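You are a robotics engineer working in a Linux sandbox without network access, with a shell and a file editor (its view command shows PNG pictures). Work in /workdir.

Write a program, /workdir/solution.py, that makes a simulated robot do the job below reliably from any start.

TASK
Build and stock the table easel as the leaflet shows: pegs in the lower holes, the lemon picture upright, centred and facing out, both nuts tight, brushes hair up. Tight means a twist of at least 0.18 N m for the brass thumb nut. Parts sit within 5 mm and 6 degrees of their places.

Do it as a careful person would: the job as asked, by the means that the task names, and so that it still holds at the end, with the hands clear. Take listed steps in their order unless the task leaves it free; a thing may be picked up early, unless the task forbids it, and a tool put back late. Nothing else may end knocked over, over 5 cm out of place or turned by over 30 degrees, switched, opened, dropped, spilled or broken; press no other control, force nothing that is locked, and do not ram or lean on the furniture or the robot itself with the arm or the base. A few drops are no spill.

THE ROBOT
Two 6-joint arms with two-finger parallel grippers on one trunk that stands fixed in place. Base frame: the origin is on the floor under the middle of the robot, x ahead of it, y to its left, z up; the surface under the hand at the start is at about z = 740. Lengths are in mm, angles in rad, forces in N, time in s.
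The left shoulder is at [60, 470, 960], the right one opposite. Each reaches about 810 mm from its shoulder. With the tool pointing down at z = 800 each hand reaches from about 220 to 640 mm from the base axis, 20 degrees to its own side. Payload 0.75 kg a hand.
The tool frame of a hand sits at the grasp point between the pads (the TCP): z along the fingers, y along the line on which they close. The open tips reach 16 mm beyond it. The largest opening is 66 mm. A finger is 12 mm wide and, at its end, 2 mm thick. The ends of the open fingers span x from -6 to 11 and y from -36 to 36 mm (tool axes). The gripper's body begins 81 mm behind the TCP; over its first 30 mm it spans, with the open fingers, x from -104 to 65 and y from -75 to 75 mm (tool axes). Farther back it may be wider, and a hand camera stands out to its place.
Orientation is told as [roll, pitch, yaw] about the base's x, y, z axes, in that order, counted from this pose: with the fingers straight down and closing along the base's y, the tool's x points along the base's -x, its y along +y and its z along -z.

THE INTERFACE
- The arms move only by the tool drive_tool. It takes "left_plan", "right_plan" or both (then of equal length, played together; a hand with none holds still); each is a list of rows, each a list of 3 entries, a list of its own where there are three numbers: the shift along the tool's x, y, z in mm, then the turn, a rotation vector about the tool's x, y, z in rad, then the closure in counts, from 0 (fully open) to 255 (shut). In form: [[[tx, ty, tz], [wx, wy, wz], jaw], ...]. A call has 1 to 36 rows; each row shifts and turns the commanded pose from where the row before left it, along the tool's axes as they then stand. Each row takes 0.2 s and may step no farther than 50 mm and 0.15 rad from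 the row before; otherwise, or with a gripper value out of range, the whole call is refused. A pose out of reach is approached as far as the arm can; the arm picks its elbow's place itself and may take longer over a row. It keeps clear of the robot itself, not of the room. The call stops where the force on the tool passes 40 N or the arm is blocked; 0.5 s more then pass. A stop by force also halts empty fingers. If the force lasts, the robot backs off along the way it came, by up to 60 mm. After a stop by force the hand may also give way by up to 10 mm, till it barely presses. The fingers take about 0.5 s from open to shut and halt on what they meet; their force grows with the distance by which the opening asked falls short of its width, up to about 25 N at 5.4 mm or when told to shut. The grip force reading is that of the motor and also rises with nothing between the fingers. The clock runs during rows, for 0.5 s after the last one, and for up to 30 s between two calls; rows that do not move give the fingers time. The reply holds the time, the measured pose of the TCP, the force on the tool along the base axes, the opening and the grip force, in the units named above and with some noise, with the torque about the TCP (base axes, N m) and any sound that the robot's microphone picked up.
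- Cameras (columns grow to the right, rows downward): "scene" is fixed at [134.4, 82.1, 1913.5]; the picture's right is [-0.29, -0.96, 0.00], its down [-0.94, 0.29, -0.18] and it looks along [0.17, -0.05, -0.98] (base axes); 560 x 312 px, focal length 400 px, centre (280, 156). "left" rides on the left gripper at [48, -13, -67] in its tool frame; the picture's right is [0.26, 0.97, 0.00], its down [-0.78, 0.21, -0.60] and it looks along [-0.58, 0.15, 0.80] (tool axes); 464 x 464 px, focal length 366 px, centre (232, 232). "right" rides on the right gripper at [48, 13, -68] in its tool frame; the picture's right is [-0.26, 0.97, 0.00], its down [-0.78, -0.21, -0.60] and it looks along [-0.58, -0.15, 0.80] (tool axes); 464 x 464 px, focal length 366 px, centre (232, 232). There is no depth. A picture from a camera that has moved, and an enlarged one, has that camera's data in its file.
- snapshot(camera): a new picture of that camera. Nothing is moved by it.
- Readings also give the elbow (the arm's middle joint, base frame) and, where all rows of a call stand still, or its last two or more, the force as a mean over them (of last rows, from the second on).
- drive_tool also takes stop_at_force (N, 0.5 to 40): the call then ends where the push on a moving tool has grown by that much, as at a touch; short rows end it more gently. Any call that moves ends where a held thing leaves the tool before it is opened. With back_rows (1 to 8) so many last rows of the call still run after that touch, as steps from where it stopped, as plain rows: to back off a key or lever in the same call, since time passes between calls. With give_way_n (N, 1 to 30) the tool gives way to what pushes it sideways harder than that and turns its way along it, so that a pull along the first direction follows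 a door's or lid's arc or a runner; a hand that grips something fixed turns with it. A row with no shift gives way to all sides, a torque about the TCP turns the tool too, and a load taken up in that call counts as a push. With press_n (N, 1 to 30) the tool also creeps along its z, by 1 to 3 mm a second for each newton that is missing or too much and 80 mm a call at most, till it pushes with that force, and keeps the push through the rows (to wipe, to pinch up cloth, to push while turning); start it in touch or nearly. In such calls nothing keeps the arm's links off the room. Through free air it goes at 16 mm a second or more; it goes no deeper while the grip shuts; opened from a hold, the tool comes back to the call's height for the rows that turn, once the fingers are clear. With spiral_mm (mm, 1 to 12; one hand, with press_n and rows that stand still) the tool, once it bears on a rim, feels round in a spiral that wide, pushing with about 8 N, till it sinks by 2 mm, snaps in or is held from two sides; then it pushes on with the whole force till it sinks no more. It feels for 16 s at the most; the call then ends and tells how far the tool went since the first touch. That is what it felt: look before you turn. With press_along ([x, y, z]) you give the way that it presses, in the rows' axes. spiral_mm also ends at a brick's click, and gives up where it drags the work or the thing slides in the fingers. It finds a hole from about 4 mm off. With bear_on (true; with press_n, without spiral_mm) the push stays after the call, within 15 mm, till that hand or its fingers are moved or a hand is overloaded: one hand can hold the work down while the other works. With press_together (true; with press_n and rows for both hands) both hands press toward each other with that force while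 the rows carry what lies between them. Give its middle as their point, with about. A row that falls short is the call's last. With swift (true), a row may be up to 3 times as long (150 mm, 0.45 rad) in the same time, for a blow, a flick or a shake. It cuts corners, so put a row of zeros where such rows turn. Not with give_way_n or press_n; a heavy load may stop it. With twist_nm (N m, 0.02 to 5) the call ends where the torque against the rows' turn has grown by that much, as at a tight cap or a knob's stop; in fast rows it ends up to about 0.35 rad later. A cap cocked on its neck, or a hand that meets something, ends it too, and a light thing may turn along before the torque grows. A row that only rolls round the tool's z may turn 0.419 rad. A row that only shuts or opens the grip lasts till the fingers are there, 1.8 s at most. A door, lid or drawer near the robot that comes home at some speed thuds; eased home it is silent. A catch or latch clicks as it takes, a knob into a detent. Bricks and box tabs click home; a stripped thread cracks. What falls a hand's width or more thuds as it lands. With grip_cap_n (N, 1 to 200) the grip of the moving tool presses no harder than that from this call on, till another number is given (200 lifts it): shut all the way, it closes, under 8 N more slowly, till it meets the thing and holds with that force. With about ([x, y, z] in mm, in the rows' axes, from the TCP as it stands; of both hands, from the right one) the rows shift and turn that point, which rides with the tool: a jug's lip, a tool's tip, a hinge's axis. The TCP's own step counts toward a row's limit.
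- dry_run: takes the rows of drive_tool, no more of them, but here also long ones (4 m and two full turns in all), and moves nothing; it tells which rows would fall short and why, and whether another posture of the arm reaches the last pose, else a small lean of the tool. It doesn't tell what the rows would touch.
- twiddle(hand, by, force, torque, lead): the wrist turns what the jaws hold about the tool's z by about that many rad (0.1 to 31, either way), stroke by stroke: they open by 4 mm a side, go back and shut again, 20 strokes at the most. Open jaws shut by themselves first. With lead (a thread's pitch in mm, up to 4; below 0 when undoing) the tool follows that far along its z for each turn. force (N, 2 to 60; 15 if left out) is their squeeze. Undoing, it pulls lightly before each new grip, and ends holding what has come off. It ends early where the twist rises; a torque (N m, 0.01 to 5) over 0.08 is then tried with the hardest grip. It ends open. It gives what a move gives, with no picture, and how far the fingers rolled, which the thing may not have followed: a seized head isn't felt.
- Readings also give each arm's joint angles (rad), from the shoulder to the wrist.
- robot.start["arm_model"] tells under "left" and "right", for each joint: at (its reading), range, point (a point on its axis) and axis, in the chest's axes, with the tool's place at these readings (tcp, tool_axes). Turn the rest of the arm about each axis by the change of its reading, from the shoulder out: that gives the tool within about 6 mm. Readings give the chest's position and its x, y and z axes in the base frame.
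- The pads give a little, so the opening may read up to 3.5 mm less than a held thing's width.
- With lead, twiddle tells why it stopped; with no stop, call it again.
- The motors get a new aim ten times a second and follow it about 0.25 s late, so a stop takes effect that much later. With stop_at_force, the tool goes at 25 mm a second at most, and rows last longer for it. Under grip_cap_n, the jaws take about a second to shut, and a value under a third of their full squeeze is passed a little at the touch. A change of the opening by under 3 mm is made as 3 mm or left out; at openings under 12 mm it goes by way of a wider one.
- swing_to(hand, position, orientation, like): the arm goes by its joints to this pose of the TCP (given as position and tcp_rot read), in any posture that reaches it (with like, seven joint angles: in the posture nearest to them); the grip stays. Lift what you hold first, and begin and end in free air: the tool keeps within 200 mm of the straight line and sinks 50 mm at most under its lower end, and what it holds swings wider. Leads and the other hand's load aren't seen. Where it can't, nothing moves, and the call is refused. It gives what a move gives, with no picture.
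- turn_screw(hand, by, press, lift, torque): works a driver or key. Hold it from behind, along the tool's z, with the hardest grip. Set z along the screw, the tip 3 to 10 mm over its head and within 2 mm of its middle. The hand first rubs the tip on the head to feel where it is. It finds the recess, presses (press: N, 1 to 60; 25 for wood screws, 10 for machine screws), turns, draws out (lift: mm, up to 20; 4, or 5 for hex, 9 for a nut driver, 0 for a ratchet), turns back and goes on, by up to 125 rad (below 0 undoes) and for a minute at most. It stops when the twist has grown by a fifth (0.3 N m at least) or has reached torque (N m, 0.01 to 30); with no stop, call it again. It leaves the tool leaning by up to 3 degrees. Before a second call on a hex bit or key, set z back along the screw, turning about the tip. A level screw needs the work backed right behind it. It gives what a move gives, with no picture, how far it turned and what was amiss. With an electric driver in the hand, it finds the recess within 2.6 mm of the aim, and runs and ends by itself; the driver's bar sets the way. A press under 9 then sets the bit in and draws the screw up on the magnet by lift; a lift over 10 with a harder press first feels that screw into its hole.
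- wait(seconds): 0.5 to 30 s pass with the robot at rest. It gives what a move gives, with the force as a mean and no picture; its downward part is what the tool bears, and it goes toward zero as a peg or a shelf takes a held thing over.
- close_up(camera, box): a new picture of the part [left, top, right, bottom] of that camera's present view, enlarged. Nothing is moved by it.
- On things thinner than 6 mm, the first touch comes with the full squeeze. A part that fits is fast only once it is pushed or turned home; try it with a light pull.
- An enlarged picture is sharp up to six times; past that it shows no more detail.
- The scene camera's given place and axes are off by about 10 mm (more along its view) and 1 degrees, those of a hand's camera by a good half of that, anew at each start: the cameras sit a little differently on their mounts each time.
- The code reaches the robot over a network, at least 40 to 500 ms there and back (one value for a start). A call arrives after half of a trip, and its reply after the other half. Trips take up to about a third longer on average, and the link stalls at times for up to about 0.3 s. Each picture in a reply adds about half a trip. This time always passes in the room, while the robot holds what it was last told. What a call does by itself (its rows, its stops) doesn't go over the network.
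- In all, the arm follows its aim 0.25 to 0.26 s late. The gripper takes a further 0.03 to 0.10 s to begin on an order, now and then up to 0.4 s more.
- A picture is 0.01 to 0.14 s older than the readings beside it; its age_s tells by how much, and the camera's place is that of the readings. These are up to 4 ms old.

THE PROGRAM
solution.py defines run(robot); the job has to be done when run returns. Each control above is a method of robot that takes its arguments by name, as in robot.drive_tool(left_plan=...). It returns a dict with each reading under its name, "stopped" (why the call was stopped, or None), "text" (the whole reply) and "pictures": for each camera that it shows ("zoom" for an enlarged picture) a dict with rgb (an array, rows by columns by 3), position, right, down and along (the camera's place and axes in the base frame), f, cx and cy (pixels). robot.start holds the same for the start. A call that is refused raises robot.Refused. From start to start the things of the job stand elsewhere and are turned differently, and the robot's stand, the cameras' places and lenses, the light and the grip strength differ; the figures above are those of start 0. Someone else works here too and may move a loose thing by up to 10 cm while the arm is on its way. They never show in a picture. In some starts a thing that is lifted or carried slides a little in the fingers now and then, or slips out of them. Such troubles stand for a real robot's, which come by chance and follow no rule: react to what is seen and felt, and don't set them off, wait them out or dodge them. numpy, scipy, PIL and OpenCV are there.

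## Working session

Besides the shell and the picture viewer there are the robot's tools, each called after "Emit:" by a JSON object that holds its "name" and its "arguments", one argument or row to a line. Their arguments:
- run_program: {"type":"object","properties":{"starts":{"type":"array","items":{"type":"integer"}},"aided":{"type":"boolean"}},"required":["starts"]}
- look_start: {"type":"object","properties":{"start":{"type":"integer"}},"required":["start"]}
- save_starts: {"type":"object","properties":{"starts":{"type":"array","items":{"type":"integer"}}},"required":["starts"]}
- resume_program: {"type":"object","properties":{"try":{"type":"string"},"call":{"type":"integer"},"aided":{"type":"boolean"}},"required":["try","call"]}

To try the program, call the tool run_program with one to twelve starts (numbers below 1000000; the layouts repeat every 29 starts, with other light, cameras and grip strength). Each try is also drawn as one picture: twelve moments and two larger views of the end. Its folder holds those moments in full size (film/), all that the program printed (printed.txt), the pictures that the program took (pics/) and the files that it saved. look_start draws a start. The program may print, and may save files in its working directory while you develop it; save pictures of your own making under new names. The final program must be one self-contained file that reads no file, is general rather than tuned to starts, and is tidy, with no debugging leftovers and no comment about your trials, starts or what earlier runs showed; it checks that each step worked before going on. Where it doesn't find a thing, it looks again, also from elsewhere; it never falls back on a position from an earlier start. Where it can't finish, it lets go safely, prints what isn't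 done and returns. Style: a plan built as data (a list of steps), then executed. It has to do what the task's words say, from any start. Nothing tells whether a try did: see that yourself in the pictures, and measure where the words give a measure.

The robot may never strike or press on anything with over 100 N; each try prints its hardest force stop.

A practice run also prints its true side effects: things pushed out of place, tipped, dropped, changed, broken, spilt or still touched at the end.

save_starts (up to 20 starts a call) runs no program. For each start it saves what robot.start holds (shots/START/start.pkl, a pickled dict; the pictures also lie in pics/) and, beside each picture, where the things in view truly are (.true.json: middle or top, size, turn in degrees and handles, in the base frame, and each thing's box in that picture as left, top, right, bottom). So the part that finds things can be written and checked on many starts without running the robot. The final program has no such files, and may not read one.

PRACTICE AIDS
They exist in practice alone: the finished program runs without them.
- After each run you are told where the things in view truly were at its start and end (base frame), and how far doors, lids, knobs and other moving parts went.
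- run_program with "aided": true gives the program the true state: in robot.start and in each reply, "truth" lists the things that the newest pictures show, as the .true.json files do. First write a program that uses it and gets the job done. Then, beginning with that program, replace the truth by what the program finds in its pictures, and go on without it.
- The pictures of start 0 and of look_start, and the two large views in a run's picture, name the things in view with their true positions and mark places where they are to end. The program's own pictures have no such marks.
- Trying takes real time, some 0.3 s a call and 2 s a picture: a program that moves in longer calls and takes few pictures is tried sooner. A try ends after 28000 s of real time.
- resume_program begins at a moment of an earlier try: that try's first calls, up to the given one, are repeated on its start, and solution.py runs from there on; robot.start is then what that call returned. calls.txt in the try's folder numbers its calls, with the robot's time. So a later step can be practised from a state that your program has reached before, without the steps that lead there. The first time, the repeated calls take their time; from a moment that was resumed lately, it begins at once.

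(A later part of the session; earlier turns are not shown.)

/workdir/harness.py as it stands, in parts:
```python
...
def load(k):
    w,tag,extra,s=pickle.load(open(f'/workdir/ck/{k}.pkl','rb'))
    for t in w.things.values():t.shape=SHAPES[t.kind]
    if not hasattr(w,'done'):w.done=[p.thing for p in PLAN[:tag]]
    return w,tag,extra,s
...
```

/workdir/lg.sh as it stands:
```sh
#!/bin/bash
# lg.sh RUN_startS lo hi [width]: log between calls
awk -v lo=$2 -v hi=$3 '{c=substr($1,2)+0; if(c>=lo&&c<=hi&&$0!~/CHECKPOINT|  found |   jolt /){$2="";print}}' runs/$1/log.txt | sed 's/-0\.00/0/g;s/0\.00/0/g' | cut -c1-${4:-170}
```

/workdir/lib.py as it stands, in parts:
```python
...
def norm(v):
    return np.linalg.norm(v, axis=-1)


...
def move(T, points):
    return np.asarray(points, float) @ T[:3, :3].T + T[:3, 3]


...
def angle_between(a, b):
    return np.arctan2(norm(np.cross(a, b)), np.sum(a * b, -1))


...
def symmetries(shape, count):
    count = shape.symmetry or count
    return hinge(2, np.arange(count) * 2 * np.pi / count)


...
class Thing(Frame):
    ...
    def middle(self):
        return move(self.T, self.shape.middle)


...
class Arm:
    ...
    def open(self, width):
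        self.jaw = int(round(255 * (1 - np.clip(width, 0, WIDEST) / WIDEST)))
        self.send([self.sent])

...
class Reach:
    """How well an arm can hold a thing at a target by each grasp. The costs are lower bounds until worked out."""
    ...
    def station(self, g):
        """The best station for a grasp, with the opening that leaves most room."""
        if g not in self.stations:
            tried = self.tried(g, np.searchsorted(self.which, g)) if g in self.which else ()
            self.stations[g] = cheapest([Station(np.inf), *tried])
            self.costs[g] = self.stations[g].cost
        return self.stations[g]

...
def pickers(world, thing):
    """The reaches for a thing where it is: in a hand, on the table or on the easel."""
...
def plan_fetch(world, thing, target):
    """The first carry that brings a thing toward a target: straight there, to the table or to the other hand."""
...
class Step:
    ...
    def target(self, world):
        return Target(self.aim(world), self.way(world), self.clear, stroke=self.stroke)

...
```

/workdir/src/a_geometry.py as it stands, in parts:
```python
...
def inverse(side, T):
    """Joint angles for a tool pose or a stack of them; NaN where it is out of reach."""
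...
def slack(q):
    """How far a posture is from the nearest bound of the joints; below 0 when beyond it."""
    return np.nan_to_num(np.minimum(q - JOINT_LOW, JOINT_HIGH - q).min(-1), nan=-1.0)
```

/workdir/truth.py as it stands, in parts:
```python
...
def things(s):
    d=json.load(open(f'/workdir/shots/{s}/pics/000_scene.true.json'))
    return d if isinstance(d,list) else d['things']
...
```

```bash
cd /workdir; sed -n 1,200p src/a_geometry.py | grep -n -A32 "^def inverse"; grep -n "TROUBLE\|STEP\|GAVE" runs/036_start8/log.txt | cut -c1-150 | head -60
```

```text
151:def inverse(side, T):
152-    """Joint angles for a tool pose or a stack of them; NaN where it is out of reach."""
153-    wrist = T[..., :3, 3] - HAND * T[..., :3, 2] - shoulder(side)
154-    waist = np.arctan2(wrist[..., 1], wrist[..., 0])
155-    length, crook = norm(UPPER_ARM), np.arctan2(UPPER_ARM[0], UPPER_ARM[2])
156-    cosine = (norm(wrist) ** 2 - length ** 2 - FOREARM ** 2) / (2 * length * FOREARM)
157-    bend = np.arccos(np.where(np.abs(cosine) < 1, cosine, np.nan))
158-    lift = np.arctan2(norm(wrist[..., :2]), wrist[..., 2])
159-    lift = lift - np.arctan2(FOREARM * np.sin(bend), length + FOREARM * cosine)
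160-    M = hinge(1, -lift - bend) @ hinge(2, -waist) @ T
161-    return np.stack([-side * waist, lift - crook, bend + crook, -side * np.arctan2(M[..., 1, 2], M[..., 0, 2]),
162-                     np.arccos(np.clip(M[..., 2, 2], -1, 1)), -side * np.arctan2(M[..., 2, 1], -M[..., 2, 0])], -1)
163-
164-
165-def slack(q):
166-    """How far a posture is from the nearest bound of the joints; below 0 when beyond it."""
167-    return np.nan_to_num(np.minimum(q - JOINT_LOW, JOINT_HIGH - q).min(-1), nan=-1.0)
38:c59 p25 STEP upright 1 Fitting
81:c133 p57 STEP upright 2 Fitting
114:c191 p85 STEP peg 1 Fitting
136:c230 p102 STEP peg 2 Fitting
160:c267 p119 STEP ledge Fitting
219:c385 p177 STEP canvas Fitting
241:c421 p195 STEP clamp Fitting
269:c468 p221 STEP rail Fitting
302:c538 p255 STEP nut 1 Threading
327:c578 p274 STEP nut 1 Tightening
471:c872 p326 TROUBLE the nut 1 does not get tight
551:c993 p345 TROUBLE the nut 1 does not get tight
633:c1121 p366 TROUBLE the nut 1 does not get tight
713:c1248 p386 TROUBLE the nut 1 does not get tight
740:c1296 p395 TROUBLE the nut 1 does not get tight
822:c1449 p419 STEP nut 2 Threading
898:c1616 p475 STEP nut 2 Tightening
987:c1797 p500 STEP canvas Centring
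991:c1803 p503 TROUBLE the canvas is not seen on the easel
995:c1809 p506 TROUBLE the canvas is not seen on the easel
999:c1815 p509 TROUBLE the canvas is not seen on the easel
1003:c1821 p512 TROUBLE the canvas is not seen on the easel
1007:c1827 p515 TROUBLE the canvas is not seen on the easel
1011:c1833 p518 TROUBLE the canvas is not seen on the easel
1012:c1833 p518 GAVE UP the canvas could not be put in its place
```

```bash
cd /workdir; awk '/STEP nut 1 Threading/{f=1} f' runs/036_start8/log.txt | grep -v "  found\|jolt\|piece" | cut -d' ' -f1,3- | sed 's/-0\.00/0/g;s/0\.00/0/g' | cut -c1-150 | head -135
```

```text
c538 STEP nut 1 Threading
c538 take nut 1 right 4.20 lean 0 open 53.50 pad (0 0 13.01) along (0.73 0.34 -0.59) fitted
c543 hover True 0.75 (-0.68 -0.94 1.08 0.01 -0.01 0)
c545 near True 0.96 (-3.32 -1.83 2.11 0.01 -0.01 -0.01)
c547 at (-0.58 -0.29 -0.01 0 0 0)
c548 shut 24.30 25.50 (-0.58 -0.29 -0.01 0 0 0)
c550 held True 1.00 24.30 (-0.42 0.17 -0.50 -0.04 -0.81 -0.06)
c551 CHECKPOINT 8 t=1004.9 1004.9_-0.89_0.55 rows 2797 wall 1922 cpu 173 mb 285
c555 views 30 (0.36 0.75 0.75 0.75)
c559 watch lift 31.4 miss 1.42 (-1.45 -0.10 -0.01 -0.04 -0.12 0.06) [0.46 0.68 0.40] xx+
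c559 views 30 (0.71 0.78 0.80 0.82)
c563 watch lift 28.1 miss 1.14 (-1.04 0.50 0 0.05 -0.11 -0.18) [0.38 0.57 0.40] x+x
c564   align 1 11.13 0.52
c566 watch lift 11.9 miss 0.33 (0.28 -0.17 0 -0.52 0.04 -0.40) [0.85 0.82 0.40] ++
c567 push 9.20 7.24 (0.35 -5.98 3.69 -4.52 0.70 4.34)
c570 watch lift 7.1 miss 2.15 (-2.13 0.32 -0.02 0.42 0.11 -0.03) [0.66 0.43 0.40] ++
c572 watch lift 6.3 miss 1.84 (-1.76 0.53 -0.01 0.48 0.27 0.08) [0.72 0.39 0.40] ++
c577 watch lift 5.5 miss 1.16 (-0.97 0.62 0 0.44 1.31 -0.04) [0.55 0.58 0.40] x++
c577 truth [[[565.00 -21.00 1019.00] 123.00]] [[[528.00 50 901.00] -90]] [[[514.00 0 767.00] -90]]
c578 CHECKPOINT 9 t=1048.7 1048.7_0.72_0.88 rows 2926 wall 2007 cpu 180 mb 285
c578 STEP nut 1 Tightening
c578 strokes [[2.40 inf] [2.00 inf] [1.70 inf] [1.40 2.77] [1.10 0.83] [0.80 0.77] [0.60 0.67] [0.40 0.50]] 1.10
c583   see [True True] 0.95 0.74 6.86 7.68
c585   see [True True] 0.88 0.67 6.38 6.98
c588 stroke 6.38 6.62 1.10 (-0.32 0.90 1.06) (-2.17 -1.41 1.67) 0.04
c591   see [True True] 0.95 0.52 5.96 6.52
c593 stroke 5.96 6.18 1.10 (0.48 -1.17 0.26) (-2.08 -2.17 0.75) 0.08
c596   see [True True] 0.96 0.73 6.51 5.84
c598 stroke 6.51 6.22 1.10 (-1.72 -0.47 -0.18) (-0.11 -1.19 1.12) -0.07
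c601   see [True True] 0.94 0.73 6.53 5.81
c603 stroke 6.53 6.26 1.10 (-1.41 0.57 -0.40) (-0.78 -1.42 2.14) 0.14
c606   see [True True] 0.73 0.74 6.39 5.70
c611 stroke 6.39 6.11 1.10 (-1.13 0.34 -0.86) (-0.57 -2.76 2.35) -0.07
c614   see [True True] 0.94 0.67 5.92 5.49
c616 stroke 5.92 5.92 1.10 (0.73 0.16 1.57) (-0.58 -1.68 1.27) 0.06
c619   see [True True] 0.97 0.74 5.98 5.34
c621 stroke 5.98 5.92 1.10 (-0.97 0.02 -0.35) (0.21 -2.33 1.98) -0.07
c624   see [True True] 0.91 0.75 5.91 5.16
c626 stroke 5.91 5.78 1.10 (-0.62 0.22 -0.60) (-0.83 -2.95 2.82) 0.10
c629   see [True True] 0.93 0.64 5.37 5.32
c632 stroke 5.37 5.58 1.10 (0.09 0.11 0.58) (-0.94 -0.32 0.45) 0.09
c635   see [True True] 0.92 0.67 5.61 5.10
c637 stroke 5.61 5.38 1.10 (-1.51 0.34 -0.47) (-0.56 -1.93 2.11) 0.10
c640   see [True True] 0.94 0.69 5.56 4.94
c642 stroke 5.56 5.31 1.10 (0.24 0.05 -0.40) (-0.35 -2.50 1.32) -0.15
c645   see [True True] 0.94 0.70 5.38 4.74
c647 stroke 5.38 5.21 1.10 (-0.06 0.71 1.30) (-1.03 -2.48 0.63) -0.05
c650   see [True True] 0.95 0.71 5.23 4.52
c652 stroke 5.23 5.16 1.10 (-0.89 -1.17 -1.44) (-0.71 -2.03 1.05) -0.01
c655   see [True True] 0.94 0.74 5.04 4.39
c657 stroke 5.04 4.97 1.10 (-0.99 0.42 0.61) (-1.09 -2.39 2.25) 0.11
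c660   see [True True] 0.68 0.69 4.94 4.23
c663 stroke 4.94 4.83 1.10 (-0.99 -0.57 -1.23) (-1.13 -2.08 0.74) 0.06
c666   see [True True] 0.91 0.71 4.73 4.03
c668 stroke 4.73 4.64 1.10 (-0.08 0.57 0.48) (-0.38 -1.19 0.46) 0.03
c671   see [True True] 0.88 0.71 4.49 3.72
c673 stroke 4.49 4.49 1.10 (-0.26 -0.20 -0.10) (-1.18 -2.40 1.48) -0.10
c676   see [True True] 0.96 0.68 4.43 3.73
c678 stroke 4.43 4.32 1.10 (0.41 0.75 0.11) (-0.94 -1.68 1.87) 0.11
c681   see [True True] 0.88 0.67 4.25 3.44
c683 stroke 4.25 4.13 1.10 (0.85 -0.98 0.15) (-0.69 -2.00 0.45) 0.02
c686   see [True True] 0.93 0.70 4.05 3.36
c688 stroke 4.05 4.02 1.10 (1.00 0.58 0.80) (-0.80 -1.75 1.34) 0.07
c691   see [True True] 0.95 0.73 3.83 3.27
c693 stroke 3.83 3.83 1.10 (0.51 -1.32 0.10) (0.06 -0.24 -0.50) 0.06
c696   see [True True] 0.93 0.72 3.69 3.12
c698 stroke 3.69 3.64 1.10 (-0.27 0.05 0.31) (-0.25 -1.19 -0.22) -0.12
c701   see [True True] 0.93 0.71 3.46 2.83
c703 stroke 3.46 3.45 1.10 (-0.51 0.78 -0.81) (-0.87 -2.44 0.97) -0.02
c706   see [True True] 0.94 0.70 3.34 2.65
c708 stroke 3.34 3.26 1.10 (0.79 -0.09 1.25) (-0.39 -1.64 1.05) 0.08
c711   see [True True] 0.94 0.75 3.10 2.37
c713 stroke 3.10 3.09 1.10 (-0.32 -0.50 -0.22) (-0.16 -1.94 0.75) 0.01
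c716   see [True True] 0.86 0.75 2.90 2.19
c719 stroke 2.90 2.90 1.10 (-0.28 -1.71 -1.30) (-0.23 -0.63 0.28) 0.03
c722   see [True True] 0.93 0.73 2.92 2.32
c725 stroke 2.92 2.70 1.10 (-0.01 1.23 -1.28) (-0.17 -1.12 1.91) -0.05
c728   see [True True] 0.92 0.66 2.72 2.08
c730 stroke 2.72 2.54 1.10 (1.40 -1.25 0.19) (-0.12 -1.90 0.84) -0.07
c733   see [True True] 0.88 0.73 2.53 1.73
c735 stroke 2.53 2.52 1.10 (0.18 -1.46 -0.69) (-1.06 -1.08 1.09) 0.01
c738   see [True True] 0.95 0.74 2.45 1.66
c740 stroke 2.45 2.32 1.10 (0.06 -0.21 0.52) (-1.40 -0.94 0.51) 0.07
c743   see [True True] 0.90 0.66 2.26 1.53
c745 stroke 2.26 2.13 1.10 (-0.35 0.24 -0.88) (-0.32 -2.37 0.96) -0.09
c748   see [True True] 0.92 0.70 2.17 1.47
c750 stroke 2.17 2.05 1.10 (0.39 -0.44 0.53) (-0.43 -1.61 0.39) 0.11
c753   see [True True] 0.92 0.70 2.02 1.25
c755 stroke 2.02 1.85 1.10 (0.77 -0.86 1.37) (0.72 -1.05 0.92) -0.05
c758   see [True True] 0.92 0.69 1.89 1.10
c760 stroke 1.89 1.77 1.10 (0.86 0.55 1.17) (0.24 -2.99 1.35) -0.18
c763   see [True True] 0.94 0.68 1.71 1.00
c765 stroke 1.71 1.62 1.10 (0.27 0.43 0.50) (-0.79 -2.61 0.60) -0.05
c768   see [True True] 0.89 0.60 1.67 0.85
c772 stroke 1.67 1.48 1.10 (0.87 0 -1.31) (0.03 -0.29 0.18) 0.14
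c775   see [True True] 0.92 0.60 1.74 1.12
c779 stroke 1.74 1.31 1.10 (-0.11 -1.30 0.42) (0.11 -0.07 -0.70) 0.04
c782   see [True True] 0.73 0.65 1.78 1.04
c786 stroke 1.78 1.27 0.37 (-1.43 0.83 -0.93) (-0.18 -4.28 -0.67) 0.16
c789   see [True True] 0.95 0.62 1.58 0.75
c791 stroke 1.58 1.47 0.37 (-0.73 1.10 0.17) (0.71 -4.69 -0.60) 0.19
c794   see [True True] 0.93 0.65 1.60 0.80
c798 stroke 1.60 1.52 1.10 (0.34 -0.34 -0.12) (-0.69 0.09 0.13) 0.04
c801   see [True True] 0.70 0.69 1.64 0.97
c806 stroke 1.64 1.40 1.10 (-0.63 -0.71 -0.72) (-2.06 0.08 -0.65) 0.06
c809   see [True True] 0.95 0.63 1.48 0.57
c813 stroke 1.48 1.24 1.10 (-1.36 1.01 0.39) (-1.01 -0.53 0.40) 0.06
c816   see [True True] 0.92 0.67 1.63 0.79
c820 stroke 1.63 1.23 1.10 (1.07 0.10 0.42) (0.39 2.37 0.56) 0.14
c823   see [True True] 0.92 0.68 1.58 0.66
c827 stroke 1.58 1.08 1.10 (-0.48 -0.89 0) (-0.53 1.71 -0.80) 0.20
c830   see [True True] 0.93 0.64 1.62 0.59
c834 stroke 1.62 1.23 1.10 (0.28 -1.06 0.71) (-0.20 -0.31 -0.95) 0.10
c837   see [True True] 0.91 0.65 1.57 0.44
c841 stroke 1.57 1.18 1.10 (-0.73 1.75 -0.64) (0.32 -0.87 0.08) 0.13
c844   see [True True] 0.95 0.68 1.65 0.65
c848 stroke 1.65 1.22 1.10 (0.06 -0.16 0.71) (0.60 1.44 -0.76) 0.16
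c851   see [True True] 0.90 0.71 1.66 0.72
c855 stroke 1.66 1.17 1.10 (0.40 0.17 0.91) (-0.79 0.80 -0.98) 0.17
c858   see [True True] 0.93 0.64 1.71 0.86
c860 stroke 1.71 1.25 0.37 (0.37 0.51 0.56) (0.75 -4.13 -0.84) 0.09
c863   see [True True] 0.97 0.60 1.61 0.64
c867 stroke 1.61 1.39 1.10 (0.96 -1.06 -1.53) (-0.09 1.22 0.20) 0.20
c870   see [True True] 0.94 0.67 1.60 0.56
c872 TROUBLE the nut 1 does not get tight
c872 strokes [[2.40 inf] [2.00 inf] [1.70 inf] [1.40 3.00] [1.10 1.10] [0.80 1.02] [0.60 0.69] [0.40 0.61]] 1.10
c874   see [True True] 0.91 0.85 2.14 1.85
c876   see [True True] 0.89 0.64 1.85 1.25
c878 stroke 1.85 1.99 1.10 (1.00 -0.28 -0.71) (0.62 0.20 -0.79) 0.21
c881   see [True True] 0.91 0.62 1.75 0.81
c883 stroke 1.75 1.75 1.10 (-0.47 0.05 0.76) (0.68 -0.23 -0.15) 0.31
c886   see [True True] 0.91 0.65 1.72 0.79
c888 stroke 1.72 1.63 1.10 (0.21 -1.00 -0.18) (1.47 0.76 -0.30) 0.17
c891   see [True True] 0.90 0.68 1.63 0.40
c895 stroke 1.63 1.52 1.10 (-0.84 0.28 0.09) (0.50 0.14 0.22) 0.15
```

```bash
cd /workdir; cat > t_c.py <<'E'
import glob,re,numpy as np
np.set_printoptions(precision=1,suppress=True,linewidth=250)
for f in sorted(glob.glob('runs/03[3-9]*/log.txt')+glob.glob('runs/04*/log.txt')):
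    cur=None;out=[]
    for l in open(f):
        if ' strokes ' in l:cur=dict(a=[],b=[],t=[],ang=[],st=l.split()[-1]);out.append(cur)
        elif cur and '  see [' in l:
            x=l.split();cur['a'].append(float(x[-2]));cur['b'].append(float(x[-1]))
        elif cur and ' stroke ' in l:
            x=l.split();cur['t'].append(float(x[-1]));cur['ang'].append(float(x[5]))
    for c in out[:3]:
        if len(c['a'])>8:print(f[5:-8],c['st'],len(c['t']),'first %.1f %.1f'%(c['a'][1],c['b'][1]),'turned %.1f'%(sum(c['ang'])*1.15/6.283),np.array(c['a'][-10:]),'b %.1f'%c['b'][-1],(np.array(c['t'][-10:])*100).astype(int))
E
python3 t_c.py; awk '/STEP nut 2 Tightening/{f=1} f' runs/036_start8/log.txt | grep -v "  found\|jolt\|piece" | cut -d' ' -f1,3- | sed 's/-0\.00/0/g;s/0\.00/0/g' | cut -c1-150 | head -5;  grep -n "truth" runs/036_start8/log.txt | tail -4; cat runs/036_start8/printed.txt | tail -30
```

```text
c1616 STEP nut 2 Tightening
c1616 strokes [[2.40 inf] [2.00 1.73] [1.70 1.48] [1.40 1.49] [1.10 1.48] [0.80 0.85] [0.60 0.40] [0.40 0.34]] 2.00
c1621   see [True True] 0.51 0.80 5.23 6.54
c1623   see [True True] 0.52 0.79 6.02 7.00
c1626 stroke 6.02 5.63 2.00 (-1.03 0.13 -1.26) (1.23 2.13 -3.87) -0.01
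325:c577 p274 truth [[[565.00 -21.00 1019.00] 123.00]] [[[528.00 50.00 901.00] -90.00]] [[[514.00 0.00 767.00] -90.00]]
820:c1448 p419 truth [[[562.00 -21.00 1013.00] 108.00]] [[[527.00 47.00 899.00] -91.00]] [[[514.00 0.00 767.00] -90.00]]
896:c1615 p475 truth [[[565.00 119.00 1019.00] -75.00]] [[[528.00 48.00 899.00] -91.00]] [[[514.00 0.00 767.00] -90.00]]
985:c1796 p500 truth [[[562.00 120.00 1013.00] -91.00]] [[[526.00 43.00 892.00] -91.00]] [[[514.00 1.00 767.00] -90.00]]
nut 1: the nut 1 does not get tight
nut 1: the nut 1 does not get tight
nut 1: the nut 1 does not get tight
nut 1: the nut 1 does not get tight
nut 1: the nut 1 does not get tight
canvas: the canvas is not seen on the easel
canvas: the canvas is not seen on the easel
canvas: the canvas is not seen on the easel
canvas: the canvas is not seen on the easel
canvas: the canvas is not seen on the easel
canvas: the canvas is not seen on the easel
GAVE UP the canvas could not be put in its placeTraceback (most recent call last):
  File "/workdir/t_c.py", line 10, in <module>
    x=l.split();cur['t'].append(float(x[-1]));cur['ang'].append(float(x[5]))
                                ~~~~~^^^^^^^
ValueError: could not convert string to float: '0.65)'
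```

```bash
cd /workdir; sed -i "s#runs/03\[3-9\]\*#runs/03[6-9]*#" t_c.py; python3 t_c.py;  grep -h "truth" runs/036_start{2,3,7,9,11,12,19}/log.txt | tail -0; for s in 2 9 12; do grep -A1 "STEP nut\|STEP canvas C" runs/036_start$s/log.txt | head -0; grep "astray" runs/036_start$s/log.txt | tail -15 | grep "peg\|ledge\|nut\|canvas\|clamp"; done
```

```text
036_start12 2.00 23 first 6.9 5.8 turned 7.6 [2.4 2.1 1.8 1.5 1.2 1.3 1.2 1.2 1.2 1.2] b 0.3 [18 -5  4  8  3  4 15  9 15 17]
036_start12 2.00 21 first 6.6 6.7 turned 7.6 [2.5 2.3 2.  1.7 1.5 1.1 0.9 0.7 0.7 0.5] b 0.8 [  7   9 -10  -7   1   4   7   8  20  21]
036_start2 1.40 30 first 6.0 6.3 turned 7.1 [ 0.7  0.9  0.6  0.1  0.1  0.1 -0.  -0.1  0.  -0.3] b -0.3 [ 0  7  2  2  0 -1  5  7 18 23]
036_start2 2.00 26 first 5.9 6.1 turned 7.0 [ 0.7  0.1  0.4  0.1 -0.1 -0.3 -0.4 -0.5 -0.7 -0.5] b 0.2 [-3 11  9  2  1  4  6  2  9  7]
036_start3 1.40 35 first 6.1 6.0 turned 8.3 [0.8 0.8 0.8 0.7 0.6 0.7 0.6 0.7 0.7 0.6] b 0.5 [ 7  7  7  9  6  5  5  9  2 12]
036_start8 1.10 50 first 6.4 7.0 turned 9.7 [1.5 1.6 1.6 1.6 1.6 1.6 1.7 1.7 1.6 1.6] b 0.6 [ 6  6 14 20 10 13 16 17  9 20]
036_start8 1.10 17 first 1.9 1.2 turned 3.4 [1.9 1.9 1.7 1.8 1.7 1.8 1.6 1.7 1.8 1.8] b 0.9 [10 11  9  9  8 12  6 16 10 10]
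036_start8 1.10 19 first 1.9 1.2 turned 3.3 [1.6 1.7 1.6 1.4 1.6 1.6 1.5 1.5 1.5 1.6] b 0.4 [ 9 11 10 17 16 19 19 24 16 21]
036_start9 1.70 24 first 5.6 4.7 turned 7.3 [2.4 2.1 1.8 1.6 1.4 1.1 0.9 0.9 0.8 0.8] b 0.8 [ 9 16 10 -2  5 -2 -3  2 22 20]
036_start9 2.00 22 first 6.8 7.2 turned 7.8 [2.4 2.1 1.6 1.5 1.3 1.  0.9 0.8 0.8 0.8] b 0.7 [-6  0  6  9  3  3  7 10 16 14]
c1416 p501 astray peg 1 (0.74 0.36 1.41) 3.45
c1416 p501 astray peg 2 (-0.28 -0.64 1.11) 3.10
c1416 p501 astray ledge (1.22 -0.15 0.72) 1.42
c1416 p501 astray canvas (0.97 -0.20 0.69) 1.77
c1416 p501 astray clamp (1.31 -0.40 0.49) 2.56
c1416 p501 astray nut 1 (-0.37 -0.97 1.85) 1.24
c1416 p501 astray nut 2 (0.26 -1.17 1.94) 1.43
c262 p113 astray peg 1 (-0.18 -0.29 0.31) 2.54
c306 p130 astray peg 2 (-0.25 -0.05 0.20) 2.91
c380 p176 astray ledge (0.17 -0.25 -0.18) 2.03
c441 p202 astray canvas (1.61 2.40 -1.47) 0.62
c503 p229 astray clamp (0.76 0.58 -0.35) 1.57
c1177 p457 astray peg 1 (-0.38 -0.13 -0.11) 2.99
c1177 p457 astray peg 2 (-0.15 -1.28 -0.30) 2.20
c1177 p457 astray ledge (0.55 -1.09 -0.18) 2.38
c1177 p457 astray canvas (1.19 0.45 0.15) 1.45
c1177 p457 astray clamp (1.84 -0.07 -0.15) 1.19
c1177 p457 astray nut 1 (0.48 0.23 0.15) 1.35
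c1177 p457 astray nut 2 (2.15 -0.60 0.11) 0.61
```

```bash
cd /workdir; ls runs/036_start3 | grep -v "^ov_\|^rec" | head; ls runs | tail -30; awk '/STEP nut 1 Tightening/{f=1} f' runs/036_start3/log.txt | grep "piece\|stroke " | cut -d' ' -f1,3- | sed 's/-0\.00/0/g;s/0\.00/0/g' | cut -c1-150 | tail -44
```

```text
calls.txt
film
film.png
log.txt
ov
pics
printed.txt
solution.py
019_start4
020_start4
021_start4
022_start4
023_start12
023_start4
024_start4
025_start4
026_start4
027_start4
028_start4
029_start4
030_start4
031_start4
032_start4
033_start4
034_start4
035_start4
036_start0
036_start11
036_start12
036_start13
036_start17
036_start19
036_start2
036_start3
036_start5
036_start7
036_start8
036_start9
c802     piece 0.47 0 (-0.50 -0.40 0.20) (-0.44 -1.02 -0.89)
c803     piece 0.93 -0.06 (1.30 -0.30 -0.30) (0.34 -1.28 0.72)
c804     piece 1.40 0.11 (-11.00 4.70 -3.50) (-1.90 -0.69 1.02)
c804 stroke 1.54 1.51 1.40 (-0.07 -0.71 -0.22) (-1.90 -0.69 1.02) 0.02
c810     piece 0.47 -0.05 (3.60 -2.20 0.30) (0.19 -0.62 -1.22)
c811     piece 0.93 0.09 (-2.50 1.40 0.20) (-0.50 -1.79 -0.01)
c812     piece 1.40 0.11 (-9.30 3.70 -0.30) (-3.06 -1.72 0.51)
c812 stroke 1.30 1.28 1.40 (-0.95 -0.41 0.57) (-3.06 -1.72 0.51) 0.05
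c819     piece 0.47 -0.02 (3.10 -2.60 0.90) (0.70 -0.11 -0.58)
c820     piece 0.93 0.02 (-7.00 3.90 -0.60) (-1.42 -0.99 0.50)
c821     piece 1.40 -0.04 (-2.50 0.90 0.40) (-1.88 -0.84 1.00)
c821 stroke 1.06 1.04 1.40 (0.25 -0.33 0.34) (-1.88 -0.84 1.00) -0.01
c826     piece 0.47 0.06 (4.30 -2.80 0.30) (0.04 -1.17 -1.69)
c827     piece 0.93 0.07 (-5.00 2.60 -0.30) (-1.71 -2.74 -0.34)
c828     piece 1.40 0.08 (-4.70 2.20 -0.10) (-2.24 -1.85 1.07)
c828 stroke 1.04 0.79 1.40 (-0.81 1.41 0.10) (-2.24 -1.85 1.07) 0.07
c833     piece 0.47 -0.02 (2.40 -1.90 -0.30) (1.33 -0.74 -0.88)
c834     piece 0.93 0.07 (-2.90 1.40 0) (-0.50 -1.44 0.35)
c835     piece 1.40 0.15 (-11.20 5.00 0) (-0.90 -0.99 1.90)
c835 stroke 0.84 0.55 1.40 (0.27 0.73 0.35) (-0.90 -0.99 1.90) 0.07
c840     piece 0.47 0.03 (3.40 -2.80 0.80) (0.02 -0.97 -2.40)
c841     piece 0.93 0.12 (-2.40 -0.50 -0.80) (-0.34 3.94 -2.59)
c841 stroke 0.84 0.53 0.93 (-0.06 0.27 0.33) (-0.34 3.94 -2.59) 0.07
c847     piece 0.47 0.08 (4.20 -3.60 1.10) (0.27 0.31 -0.54)
c848     piece 0.93 0.09 (-3.60 0.20 -0.60) (1.07 4.60 -0.92)
c848 stroke 0.80 0.41 0.93 (-0.60 1.10 -1.26) (1.07 4.60 -0.92) 0.09
c853     piece 0.47 0.12 (5.40 -4.10 0.40) (0.16 0.75 -0.96)
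c854     piece 0.93 0 (-0.60 -1.40 -0.10) (0.76 5.11 -1.73)
c854 stroke 0.72 0.50 0.93 (-0.47 -0.92 0.12) (0.76 5.11 -1.73) 0.06
c861     piece 0.47 0.06 (-0.80 -0.40 0.20) (0.13 0.48 -0.53)
c862     piece 0.93 0.04 (-2.70 -0.20 0.10) (1.23 4.49 -2.27)
c862 stroke 0.63 0.46 0.93 (-0.40 0.56 0.48) (1.23 4.49 -2.27) 0.05
c867     piece 0.47 0.07 (-1.20 -0.80 -0.10) (-0.23 1.41 -0.49)
c868     piece 0.93 0.04 (-2.90 -0.10 -0.20) (1.35 4.56 -1.81)
c868 stroke 0.65 0.37 0.93 (-0.48 -0.05 -0.23) (1.35 4.56 -1.81) 0.05
c874     piece 0.47 0.11 (-0.30 -0.10 -0.30) (0.79 0.46 -0.44)
c875     piece 0.93 0.07 (-1.10 -1.30 0.30) (1.47 5.52 -1.08)
c875 stroke 0.60 0.29 0.93 (0.79 -0.76 1.09) (1.47 5.52 -1.08) 0.09
c880     piece 0.47 0.02 (1.80 -2.80 0.60) (0.10 1.27 -1.28)
c881     piece 0.93 0.02 (-2.30 -0.80 0.50) (0.54 5.31 -1.04)
c881 stroke 0.65 0.30 0.93 (0.39 0.38 -0.60) (0.54 5.31 -1.04) 0.02
c886     piece 0.47 0.16 (3.70 -3.10 1.00) (-0.20 0.14 -1.31)
c887     piece 0.93 0.09 (-3.00 0.80 0.10) (0.21 4.64 -1.51)
c887 stroke 0.66 0.26 0.93 (0.54 -0.80 1.98) (0.21 4.64 -1.51) 0.12
```

```bash
cd /workdir; for s in 3 7; do echo == $s; grep -n "TROUBLE" runs/036_start$s/log.txt | head -8; grep -B14 -A6 -m2 "TROUBLE" runs/036_start$s/log.txt | grep -v "  found\|jolt\|piece" | cut -d' ' -f1,3- | sed 's/-0\.00/0/g;s/0\.00/0/g' | cut -c1-150 |head -0; cat runs/036_start$s/printed.txt | head -8; done; grep -h "held " runs/036_start*/log.txt | awk '{print $4}' | sort | uniq -c
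```

```text
== 3
232:c385 p178 TROUBLE the canvas is not where it was
236:c388 p179 TROUBLE the canvas is not where it was
240:c391 p180 TROUBLE the canvas is not where it was
281:c479 p213 TROUBLE the left arm was stopped in row 9 (left hand): the held thing left the tool; the commanded pose is now the measured one
517:c928 p344 TROUBLE the left arm was stopped in row 8 (left hand): the held thing left the tool; the commanded pose is now the measured one
526:c939 p345 TROUBLE the nut 2 could not be got hold of
534:c946 p345 TROUBLE the nut 2 could not be got hold of
542:c953 p345 TROUBLE the nut 2 could not be got hold of
canvas: the canvas is not where it was
canvas: the canvas is not where it was
canvas: the canvas is not where it was
clamp: the left arm was stopped in row 9 (left hand): the held thing left the tool; the commanded pose is now the measured one
the clamp has slipped out of the hand
nut 2: the left arm was stopped in row 8 (left hand): the held thing left the tool; the commanded pose is now the measured one
the nut 2 has slipped out of the hand
nut 2: the nut 2 could not be got hold of
== 7
252:c449 p187 TROUBLE the canvas could not be got hold of
357:c655 p275 TROUBLE the left arm was stopped in row 8 (left hand): the held thing left the tool; the commanded pose is now the measured one
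366:c668 p276 TROUBLE the nut 1 could not be got hold of
374:c675 p276 TROUBLE the nut 1 could not be got hold of
382:c682 p276 TROUBLE the nut 1 could not be got hold of
390:c689 p276 TROUBLE the nut 1 could not be got hold of
398:c696 p276 TROUBLE the nut 1 could not be got hold of
canvas: the canvas could not be got hold of
nut 1: the left arm was stopped in row 8 (left hand): the held thing left the tool; the commanded pose is now the measured one
the nut 1 has slipped out of the hand
nut 1: the nut 1 could not be got hold of
nut 1: the nut 1 could not be got hold of
nut 1: the nut 1 could not be got hold of
nut 1: the nut 1 could not be got hold of
nut 1: the nut 1 could not be got hold of
      9 False
    163 True
      3 stopped
      3 the
```

```bash
cd /workdir; ./lg.sh 036_start3 462 510 190; ./lg.sh 036_start3 910 935 190; ./lg.sh 036_start7 640 662 190; sed -n '476,481p;924,930p' runs/036_start3/calls.txt | cut -c1-200; sed -n '651,657p' runs/036_start7/calls.txt | cut -c1-200
```

```text
c462  down (-0.61 -1.06 -0.32 -0.01 0 0)
c465  left True 0.99 (0.77 0 0.03 0 0 0)
c466  take clamp left 1.61 lean 0 open 66.00 pad (-8.50 28.00 13.00) along (0 -0.64 -0.77) fitted
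c471  hover True 0.83 (-0.01 0.38 -0.08 0 0 0)
c473  near True 0.86 (-0.03 0.40 -0.08 0 0 0)
c476  at (-0.84 0.46 0.26 0 0 0.01)
c477  shut 48.30 49.00 (-1.03 2.11 0.01 -0.01 0 0)
c478  STOP stopped in row 9 (left hand): the held thing left the tool; the commanded pose is now the measured one
c479  TROUBLE the left arm was stopped in row 9 (left hand): the held thing left the tool; the commanded pose is now the measured one
c483  take clamp left 1.59 lean 0 open 66.00 pad (-8.50 28.00 13.00) along (0 -0.64 -0.77) fitted
c486  hover True 0.84 (-0.25 0.28 0.50 0 0 0)
c488  near True 0.92 (-0.29 0.17 0.64 0 0 0)
c489  at (0.58 -0.48 -0.04 -0.01 0 0)
c490  shut 48.30 49.00 (0.09 -1.80 -0.04 0 0 0)
c492  held True 0.90 48.30 (0.72 -0.05 0.08 0.15 -0.09 -0.19)
c496  views 30 (0.97 0.98 0.99 1.02)
c501  watch lift 77.1 miss 3.74 (-2.20 0.64 -0.30 -0.10 1.24 0.95) [0.70 0.76 0.73 0.40] ++++
c502  align 1 30.34 1.24
c505  watch lift 31.2 miss 1.49 (-0.07 1.08 -0.30 0.58 0.06 -0.07) [0.89 0.90 0.84 0.40] +++
c507  align 2 32.13 0.70
c508  push 23.80 24.54 (-0.10 -1.14 2.72 -0.48 1.95 0.76)
c911  left True 0.83 (0.23 -0.20 2.65 0.02 0 0)
c912  take nut 2 left 2.91 lean 0 open 53.50 pad (0 -0.01 13.66) along (0.80 0.14 -0.59) fitted
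c917  hover True 0.92 (-0.28 -1.55 1.79 0 0 0)
c919  near True 0.97 (-0.32 -1.52 1.82 0.01 0 -0.01)
c922  at (-0.33 1.02 0.10 0 0 0)
c923  shut 24.60 25.50 (-0.18 0.03 0.11 0 0 0)
c925  held True 0.83 24.60 (-0.05 0.22 0.42 0.72 1.29 -1.05)
c927  STOP stopped in row 8 (left hand): the held thing left the tool; the commanded pose is now the measured one
c928  TROUBLE the left arm was stopped in row 8 (left hand): the held thing left the tool; the commanded pose is now the measured one
c645  hover True 0.87 (-0.76 0.56 -0.03 0 0 0)
c647  near True 0.93 (-0.85 0.84 0.01 0 0 0.01)
c649  at (0.59 -0.57 0.56 0 0 0.01)
c650  shut 24.80 25.50 (1.25 -1.19 0.48 0 0 0)
c652  held True 0.98 24.80 (0.55 -0.09 0.28 -0.19 0.09 -0.31)
c654  STOP stopped in row 8 (left hand): the held thing left the tool; the commanded pose is now the measured one
c655  TROUBLE the left arm was stopped in row 8 (left hand): the held thing left the tool; the commanded pose is now the measured one
476 831.1 s drive_tool
477 832.8 s drive_tool
478 835.4 s drive_tool
479 836.1 s swing_to
480 837.3 s drive_tool
481 838.3 s drive_tool
924 1826.6 s drive_tool
925 1826.7 s snapshot
926 1827.9 s wait
927 1830.7 s drive_tool
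928 1831.5 s swing_to
929 1832.7 s drive_tool
930 1833.6 s drive_tool
651 1223.6 s drive_tool
652 1223.8 s snapshot
653 1225.1 s wait
654 1227.8 s drive_tool
655 1228.7 s swing_to
656 1230.0 s drive_tool
657 1231.1 s drive_tool
```

```bash
cd /workdir; grep -n "JOINT_LOW\|^HAND\|FOREARM =" src/a_geometry.py; grep "blocked\|twins\|take \|STEP\|TROUBLE" runs/036_start19/log.txt | cut -c1-150 | head -48; grep CHECKPOINT runs/036_start19/log.txt | sed -n '1,2p;24,26p'; grep "blocked\|twins\|take nut\|TROUBLE" runs/036_start11/log.txt | cut -c1-150 | head -12;  grep "CHECKPOINT 8" runs/036_start11/log.txt | head -2; grep "TROUBLE\|CHECKP" runs/036_start0/log.txt | head -12
```

```text
111:JOINT_LOW = np.array([-1.5, -1.3, 0.42, -2.95, 0.22, -2.95])
167:    return np.nan_to_num(np.minimum(q - JOINT_LOW, JOINT_HIGH - q).min(-1), nan=-1.0)
c125 p54 blocked [peg 2 nut 1]
c125 p54 take canvas right 0.43 lean 0.15 open 66.00 pad (0.00 -0.00 114.00) along (-0.00 0.00 -1.00) table
c145 p59 twins upright 1 (1.65 2.16 1.69 1.84)
c145 p59 twins peg 1 (1.88 4.02 1.82 4.40)
c145 p59 twins nut 1 (50.00 50.00 5.91 5.97)
c146 p59 STEP upright 1 Fitting
c146 p59 take upright 1 left 1.65 lean 0 open 50.00 pad (4.52 0.01 129.99) along (-1.00 0.00 -0.00) fitted
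c189 p79 STEP upright 2 Fitting
c189 p79 take upright 2 left 1.81 lean 0 open 50.00 pad (4.13 0.02 109.99) along (-1.00 0.00 0.00) fitted
c229 p99 STEP peg 1 Fitting
c229 p99 take peg 1 right 1.70 lean 0 open 32.00 pad (0.00 -0.00 34.00) along (-0.48 -0.34 -0.81) fitted
c269 p116 STEP peg 2 Fitting
c269 p116 take peg 2 right 4.40 lean 0 open 42.00 pad (-0.00 0.00 34.00) along (-0.51 0.29 -0.81) table
c290 p121 take peg 2 left 0.00 lean 0 open 42.00 pad (0.00 -0.00 34.00) along (0.20 -0.04 -0.98) fitted
c332 p138 STEP ledge Fitting
c332 p138 take ledge left 4.71 lean 0 open 66.00 pad (-10.01 96.02 9.73) along (-0.00 -0.64 -0.77) fitted
c410 p188 STEP canvas Fitting
c410 p188 take canvas right 8.98 lean 0 open 44.00 pad (-0.00 0.00 114.00) along (0.00 -0.34 -0.94) aloft
c426 p192 take canvas left 2.87 lean 0 open 44.00 pad (-0.00 75.00 114.00) along (0.00 -0.94 -0.34) fitted
c471 p214 STEP clamp Fitting
c471 p214 take clamp right 4.97 lean 0 open 66.00 pad (-8.50 0.00 13.00) along (-0.00 0.17 -0.98) table
c489 p219 take clamp left 0.80 lean 0 open 66.00 pad (-8.50 14.00 13.00) along (0.00 -0.77 -0.64) fitted
c537 p245 STEP rail Fitting
c537 p245 take rail left 3.50 lean 0 open 52.00 pad (0.01 27.00 11.58) along (-0.00 -0.64 -0.77) fitted
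c583 p267 TROUBLE the left arm cannot go straight there
c583 p267 take rail left 0.16 lean 0 open 52.00 pad (-0.00 -0.00 7.00) along (-0.00 -0.87 -0.50) fitted
c614 p282 STEP nut 1 Threading
c621 p282 TROUBLE the nut 1 could not be got hold of
c628 p282 TROUBLE the nut 1 could not be got hold of
c635 p282 TROUBLE the nut 1 could not be got hold of
c642 p282 TROUBLE the nut 1 could not be got hold of
c649 p282 TROUBLE the nut 1 could not be got hold of
c656 p282 TROUBLE the nut 1 could not be got hold of
c125 p54 CHECKPOINT 0 t=334.0 334.0_-0.87_0.92 rows 822 wall 670 cpu 114 mb 289
c146 p59 CHECKPOINT 0 t=414.6 414.6_-0.87_0.04 rows 935 wall 800 cpu 156 mb 289
c616 p282 CHECKPOINT 8 t=1180.9 1180.9_0.20_1.06 rows 3260 wall 2098 cpu 236 mb 289
c617 p282 CHECKPOINT 8 t=1182.3 1182.3_0.20_1.06 rows 3260 wall 2099 cpu 236 mb 289
c618 p282 CHECKPOINT 8 t=1183.8 1183.8_0.20_1.06 rows 3260 wall 2100 cpu 236 mb 289
c117 p46 blocked [rail]
c138 p51 twins upright 1 (2.33 1.34 2.52 1.47)
c138 p51 twins peg 1 (1.43 1.79 1.20 4.35)
c138 p51 twins nut 1 (7.96 6.03 8.14 5.97)
c435 p192 TROUBLE the right arm cannot go straight there
c602 p273 take nut 1 right 0.00 lean 0 open 53.50 pad (-0.00 0.00 13.00) along (0.07 0.08 -0.99) table
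c626 p278 take nut 1 right 0.00 lean 0 open 53.50 pad (0.00 -0.00 13.00) along (0.07 0.07 -0.99) table
c629 p279 TROUBLE the nut 1 is not where it was
c629 p279 take nut 1 right 0.00 lean 0 open 53.50 pad (0.00 -0.00 13.00) along (0.15 0.15 -0.98) table
c646 p284 take nut 1 right 0.00 lean 0 open 53.50 pad (0.00 0.00 13.00) along (0.15 0.15 -0.98) table
c666 p289 take nut 1 right 0.00 lean 0 open 53.50 pad (0.00 0.00 13.00) along (0.15 0.15 -0.98) table
c685 p294 take nut 1 right 0.00 lean 0 open 53.50 pad (0.00 0.00 13.00) along (0.15 0.15 -0.98) table
c602 p273 CHECKPOINT 8 t=1317.5 1317.5_0.19_0.70 rows 3319 wall 2128 cpu 207 mb 290
c626 p278 CHECKPOINT 8 t=1372.0 1372.0_-0.86_0.84 rows 3475 wall 2182 cpu 210 mb 290
c44 p19 CHECKPOINT 0 t=132.8 132.8_-0.07_-0.91 rows 244 wall 333 cpu 56 mb 286
c45 p19 CHECKPOINT 0 t=148.2 148.2_-0.07_-0.91 rows 244 wall 394 cpu 71 mb 286
c55 p22 CHECKPOINT 0 t=163.9 163.9_0.37_-0.91 rows 280 wall 416 cpu 71 mb 286
c87 p42 CHECKPOINT 1 t=212.1 212.1_1.20_0.72 rows 404 wall 510 cpu 76 mb 286
c101 p44 TROUBLE the upright 2 was not grasped well
c104 p45 TROUBLE the upright 2 is not where it was
c209 p94 CHECKPOINT 1 t=484.3 484.3_-0.17_-0.91 rows 1121 wall 879 cpu 126 mb 286
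c210 p94 CHECKPOINT 1 t=489.4 489.4_-0.17_-0.91 rows 1121 wall 888 cpu 129 mb 286
c211 p94 CHECKPOINT 1 t=494.5 494.5_-0.17_-0.91 rows 1121 wall 895 cpu 133 mb 286
c212 p94 CHECKPOINT 1 t=499.8 499.8_-0.17_-0.91 rows 1121 wall 903 cpu 137 mb 286
c213 p94 CHECKPOINT 1 t=504.6 504.6_-0.17_-0.91 rows 1121 wall 911 cpu 141 mb 286
c214 p94 CHECKPOINT 1 t=509.5 509.5_-0.17_-0.91 rows 1121 wall 919 cpu 144 mb 286
```

```bash
cd /workdir; cat > dg.py <<'E'
from rp import *
def ang(g):return int(round(np.degrees(angle_between(g[:3,2],-Z))))
def diag(w,step):
    th=w[step.thing];tg=step.target(w);G=GRASPS[th.kind]
    print(th.name,th.middle,'up',th.T[:3,2],'->',tg.T[:3,3],[(t.name,t.middle.round().astype(int).tolist()) for t in w.things.values() if t.found and t is not th and norm(t.middle-th.middle)<130+t.shape.radius])
    def show(tag,s):
        ok={};pre={}
        for g in s.which:
            k=(ang(G.T[g]),*move(G.T[g],PAD).round().astype(int).tolist()[1:]);pre[k]=1
            c=s.station(g).cost
            if c<np.inf:ok[k]=min(ok.get(k,99),round(float(c),1))
        print(tag,s.arm.name,len(pre),'reach angles',sorted({k[0] for k in pre}),'ok',sorted(ok.items())[:16] if len(ok)<17 else sorted({k[0] for k in ok}))
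    for s in pickers(w,th):show('pick',s)
    for a in w.arms:show('end',Reach(a,th,tg))
    t=time.time();c=plan_fetch(w,th,tg);print('plan',c.cost,c.arm and c.arm.name,c.target and c.target.kind,'%.1fs'%(time.time()-t))
if __name__=='__main__':
  for a in sys.argv[1:]:
    k,n=a.split(':');diag(load(k)[0],PLAN[int(n)])
E
OMP_NUM_THREADS=1 python3 dg.py 1180.9_0.20_1.06:8 1317.5_0.19_0.70:8 484.3_-0.17_-0.91:1
```

```text
nut 1 [ 729.1  -189.08  746.02] up [-0.04  0.01  1.  ] -> [ 554.2    87.31 1004.59] [('holder', [558, -213, 751]), ('green pot', [748, -260, 759])]
pick left 0 reach angles [] ok []
pick right 0 reach angles [] ok []
end left 10 reach angles [36, 42, 48, 54, 60, 66, 72, 78, 84, 90] ok [((54, 0, 13), 7.2), ((60, 0, 13), 4.5), ((66, 0, 13), 4.7), ((72, 0, 13), 6.0)]
end right 0 reach angles [] ok []
plan inf None None 0.2s
nut 1 [ 361.61 -219.24  747.06] up [0.01 0.02 1.  ] -> [ 610.27   29.97 1003.72] [('rack', [534, -298, 751]), ('yellow pot', [390, -152, 760]), ('green pot', [450, -199, 760]), ('nut 2', [446, -318, 747])]
pick left 0 reach angles [] ok []
pick right 14 reach angles [0, 6, 12, 18, 24, 30, 36, 42, 48, 54, 60, 66, 72, 78] ok [((0, 0, 13), 0.0), ((6, 0, 13), 0.0), ((12, 0, 13), 0.0), ((18, 0, 13), 0.0), ((24, 0, 13), 0.1), ((30, 0, 13), 0.1), ((36, 0, 13), 0.0), ((42, 0, 13), 0.0), ((48, 0, 13), 0.2), ((54, 0, 13), 0.2), ((60, 0, 13), 0.5)]
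end left 2 reach angles [66, 90] ok [((66, 0, 13), 2.2)]
end right 1 reach angles [72] ok [((72, 0, 13), 3.6)]
plan inf None None 0.3s
upright 2 [462.96 235.   746.98] up [ 1.    0.01 -0.  ] -> [467.17 167.38 758.07] [('base', [463, 47, 768]), ('leaflet', [684, 394, 874]), ('upright 1', [491, 27, 887]), ('rail', [392, 389, 746])]
pick left 70 reach angles [60, 70, 80, 90, 100, 110, 120, 130, 140, 150, 160] ok []
pick right 0 reach angles [] ok []
end left 87 reach angles [0, 10, 20, 30, 40, 50, 60, 70, 80, 90, 100, 110, 120] ok [10, 20, 30, 40, 50, 60, 70, 80, 90, 100, 110, 120]
end right 0 reach angles [] ok []
plan inf None None 3.1s
```

```bash
cd /workdir; sed -n 104,150p src/a_geometry.py; cat > t_a.py <<'E'
from rp import *
w=load('1180.9_0.20_1.06')[0];th=w['nut 1'];G=GRASPS['nut']
print(th.T)
tools=th.T@symmetries(th.shape,72)@G.T[:,None]
s=slack(inverse(-1,tools));print(s.max(1))
q=inverse(-1,tools);print(q[range(len(q)),s.argmax(1)])
E
OMP_NUM_THREADS=1 python3 t_a.py
```

```text
    return np.arctan2(v[1], v[0])


# ---------------------------------------------------------------- kinematics

SIDES = {'left': 1.0, 'right': -1.0}
UPPER_ARM, FOREARM, HAND = np.array([59.55, 0.0, 300.0]), 300.0, 199.8
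JOINT_LOW = np.array([-1.5, -1.3, 0.42, -2.95, 0.22, -2.95])
JOINT_HIGH = np.array([1.9, 1.15, 2.85, 2.95, 1.85, 2.95])


def shoulder(side):
    return np.array([60.0, 470.0 * side, 960.0])


def hinge(axis, angle):
    """Stacked turns about the y (1) or z (2) axis."""
    i, j = (axis + 1) % 3, (axis + 2) % 3
    T = np.broadcast_to(np.eye(4), np.shape(angle) + (4, 4)).copy()
    T[..., i, i] = T[..., j, j] = np.cos(angle)
    T[..., j, i] = np.sin(angle)
    T[..., i, j] = -T[..., j, i]
    return T


def chain(side, q):
    """The frames of the six joints and of the tool, for one posture or a stack of them."""
    frames = [shift(shoulder(side)) @ hinge(2, -side * q[..., 0])]
    frames.append(frames[-1] @ hinge(1, q[..., 1]))
    frames.append(frames[-1] @ shift(UPPER_ARM) @ hinge(1, q[..., 2]))
    frames.append(frames[-1] @ shift(0, 0, FOREARM) @ hinge(2, -side * q[..., 3]))
    frames.append(frames[-1] @ hinge(1, q[..., 4]))
    frames.append(frames[-1] @ hinge(2, -side * q[..., 5]))
    return frames + [frames[-1] @ shift(0, 0, HAND)]


def forward(side, q):
    return chain(side, q)[-1]


def screws(side, q):
    """The tool's twist in the base frame for each joint's turn."""
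    frames = chain(side, q)[:6]
    axes = np.array([F[:3, 1] if j in (1, 2, 4) else -side * F[:3, 2] for j, F in enumerate(frames)])
    return np.c_[np.cross([F[:3, 3] for F in frames], axes), axes].T


[[   1.      0.08   -0.04  729.45]
 [  -0.08    1.      0.01 -189.19]
 [   0.05   -0.01    1.    738.03]
 [   0.      0.      0.      1.  ]]
[-1.   -1.   -1.   -1.   -1.   -1.   -1.   -1.   -1.   -1.   -1.   -1.   -0.13 -0.19 -0.05 -0.07 -0.02 -0.03 -0.02 -0.03 -0.02 -0.02 -0.04 -0.03 -0.07 -0.06 -0.12 -0.11 -0.18 -0.16 -0.25 -0.23]
[[ 0.4    nan   nan   nan   nan   nan]
 [ 0.41   nan   nan   nan   nan   nan]
 [ 0.39   nan   nan   nan   nan   nan]
 [ 0.4    nan   nan   nan   nan   nan]
 [ 0.38   nan   nan   nan   nan   nan]
 [ 0.38   nan   nan   nan   nan   nan]
 [ 0.37   nan   nan   nan   nan   nan]
 [ 0.37   nan   nan   nan   nan   nan]
 [ 0.35   nan   nan   nan   nan   nan]
 [ 0.36   nan   nan   nan   nan   nan]
 [ 0.34   nan   nan   nan   nan   nan]
 [ 0.35   nan   nan   nan   nan   nan]
 [ 0.4   1.28  0.55  0.01  0.65  3.08]
 [ 0.4   1.34  0.42  0.01  0.72 -0.06]
 [ 0.42  1.2   0.76 -0.15  0.41 -2.98]
 [ 0.39  1.22  0.7   0.03  0.45 -0.09]
 [ 0.42  1.17  0.89 -0.29  0.22 -2.84]
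 [ 0.39  1.18  0.85  0.09  0.24 -0.14]
 [ 0.34  1.17  0.94  1.25  0.22  1.7 ]
 [ 0.34  1.18  0.91  1.15  0.23 -1.33]
 [ 0.45  1.17  1.03 -2.26  0.21 -0.81]
 [ 0.44  1.17  1.01 -2.18  0.2   2.25]
 [ 0.42  1.19  1.07 -2.93  0.32 -0.2 ]
 [ 0.42  1.18  1.07 -2.92  0.3   2.93]
 [ 0.38  1.22  1.08  3.02  0.46  0.06]
 [ 0.42  1.21  1.08 -3.    0.45  3.  ]
 [ 0.38  1.27  1.06  3.04  0.59  0.04]
 [ 0.42  1.26  1.07 -3.03  0.59  3.03]
 [ 0.38  1.33  1.02  3.04  0.71  0.04]
 [ 0.38  1.31  1.04  3.04  0.71 -3.1 ]
 [ 0.38  1.4   0.95  3.05  0.82  0.03]
 [ 0.38  1.38  0.98  3.05  0.82 -3.11]]
```

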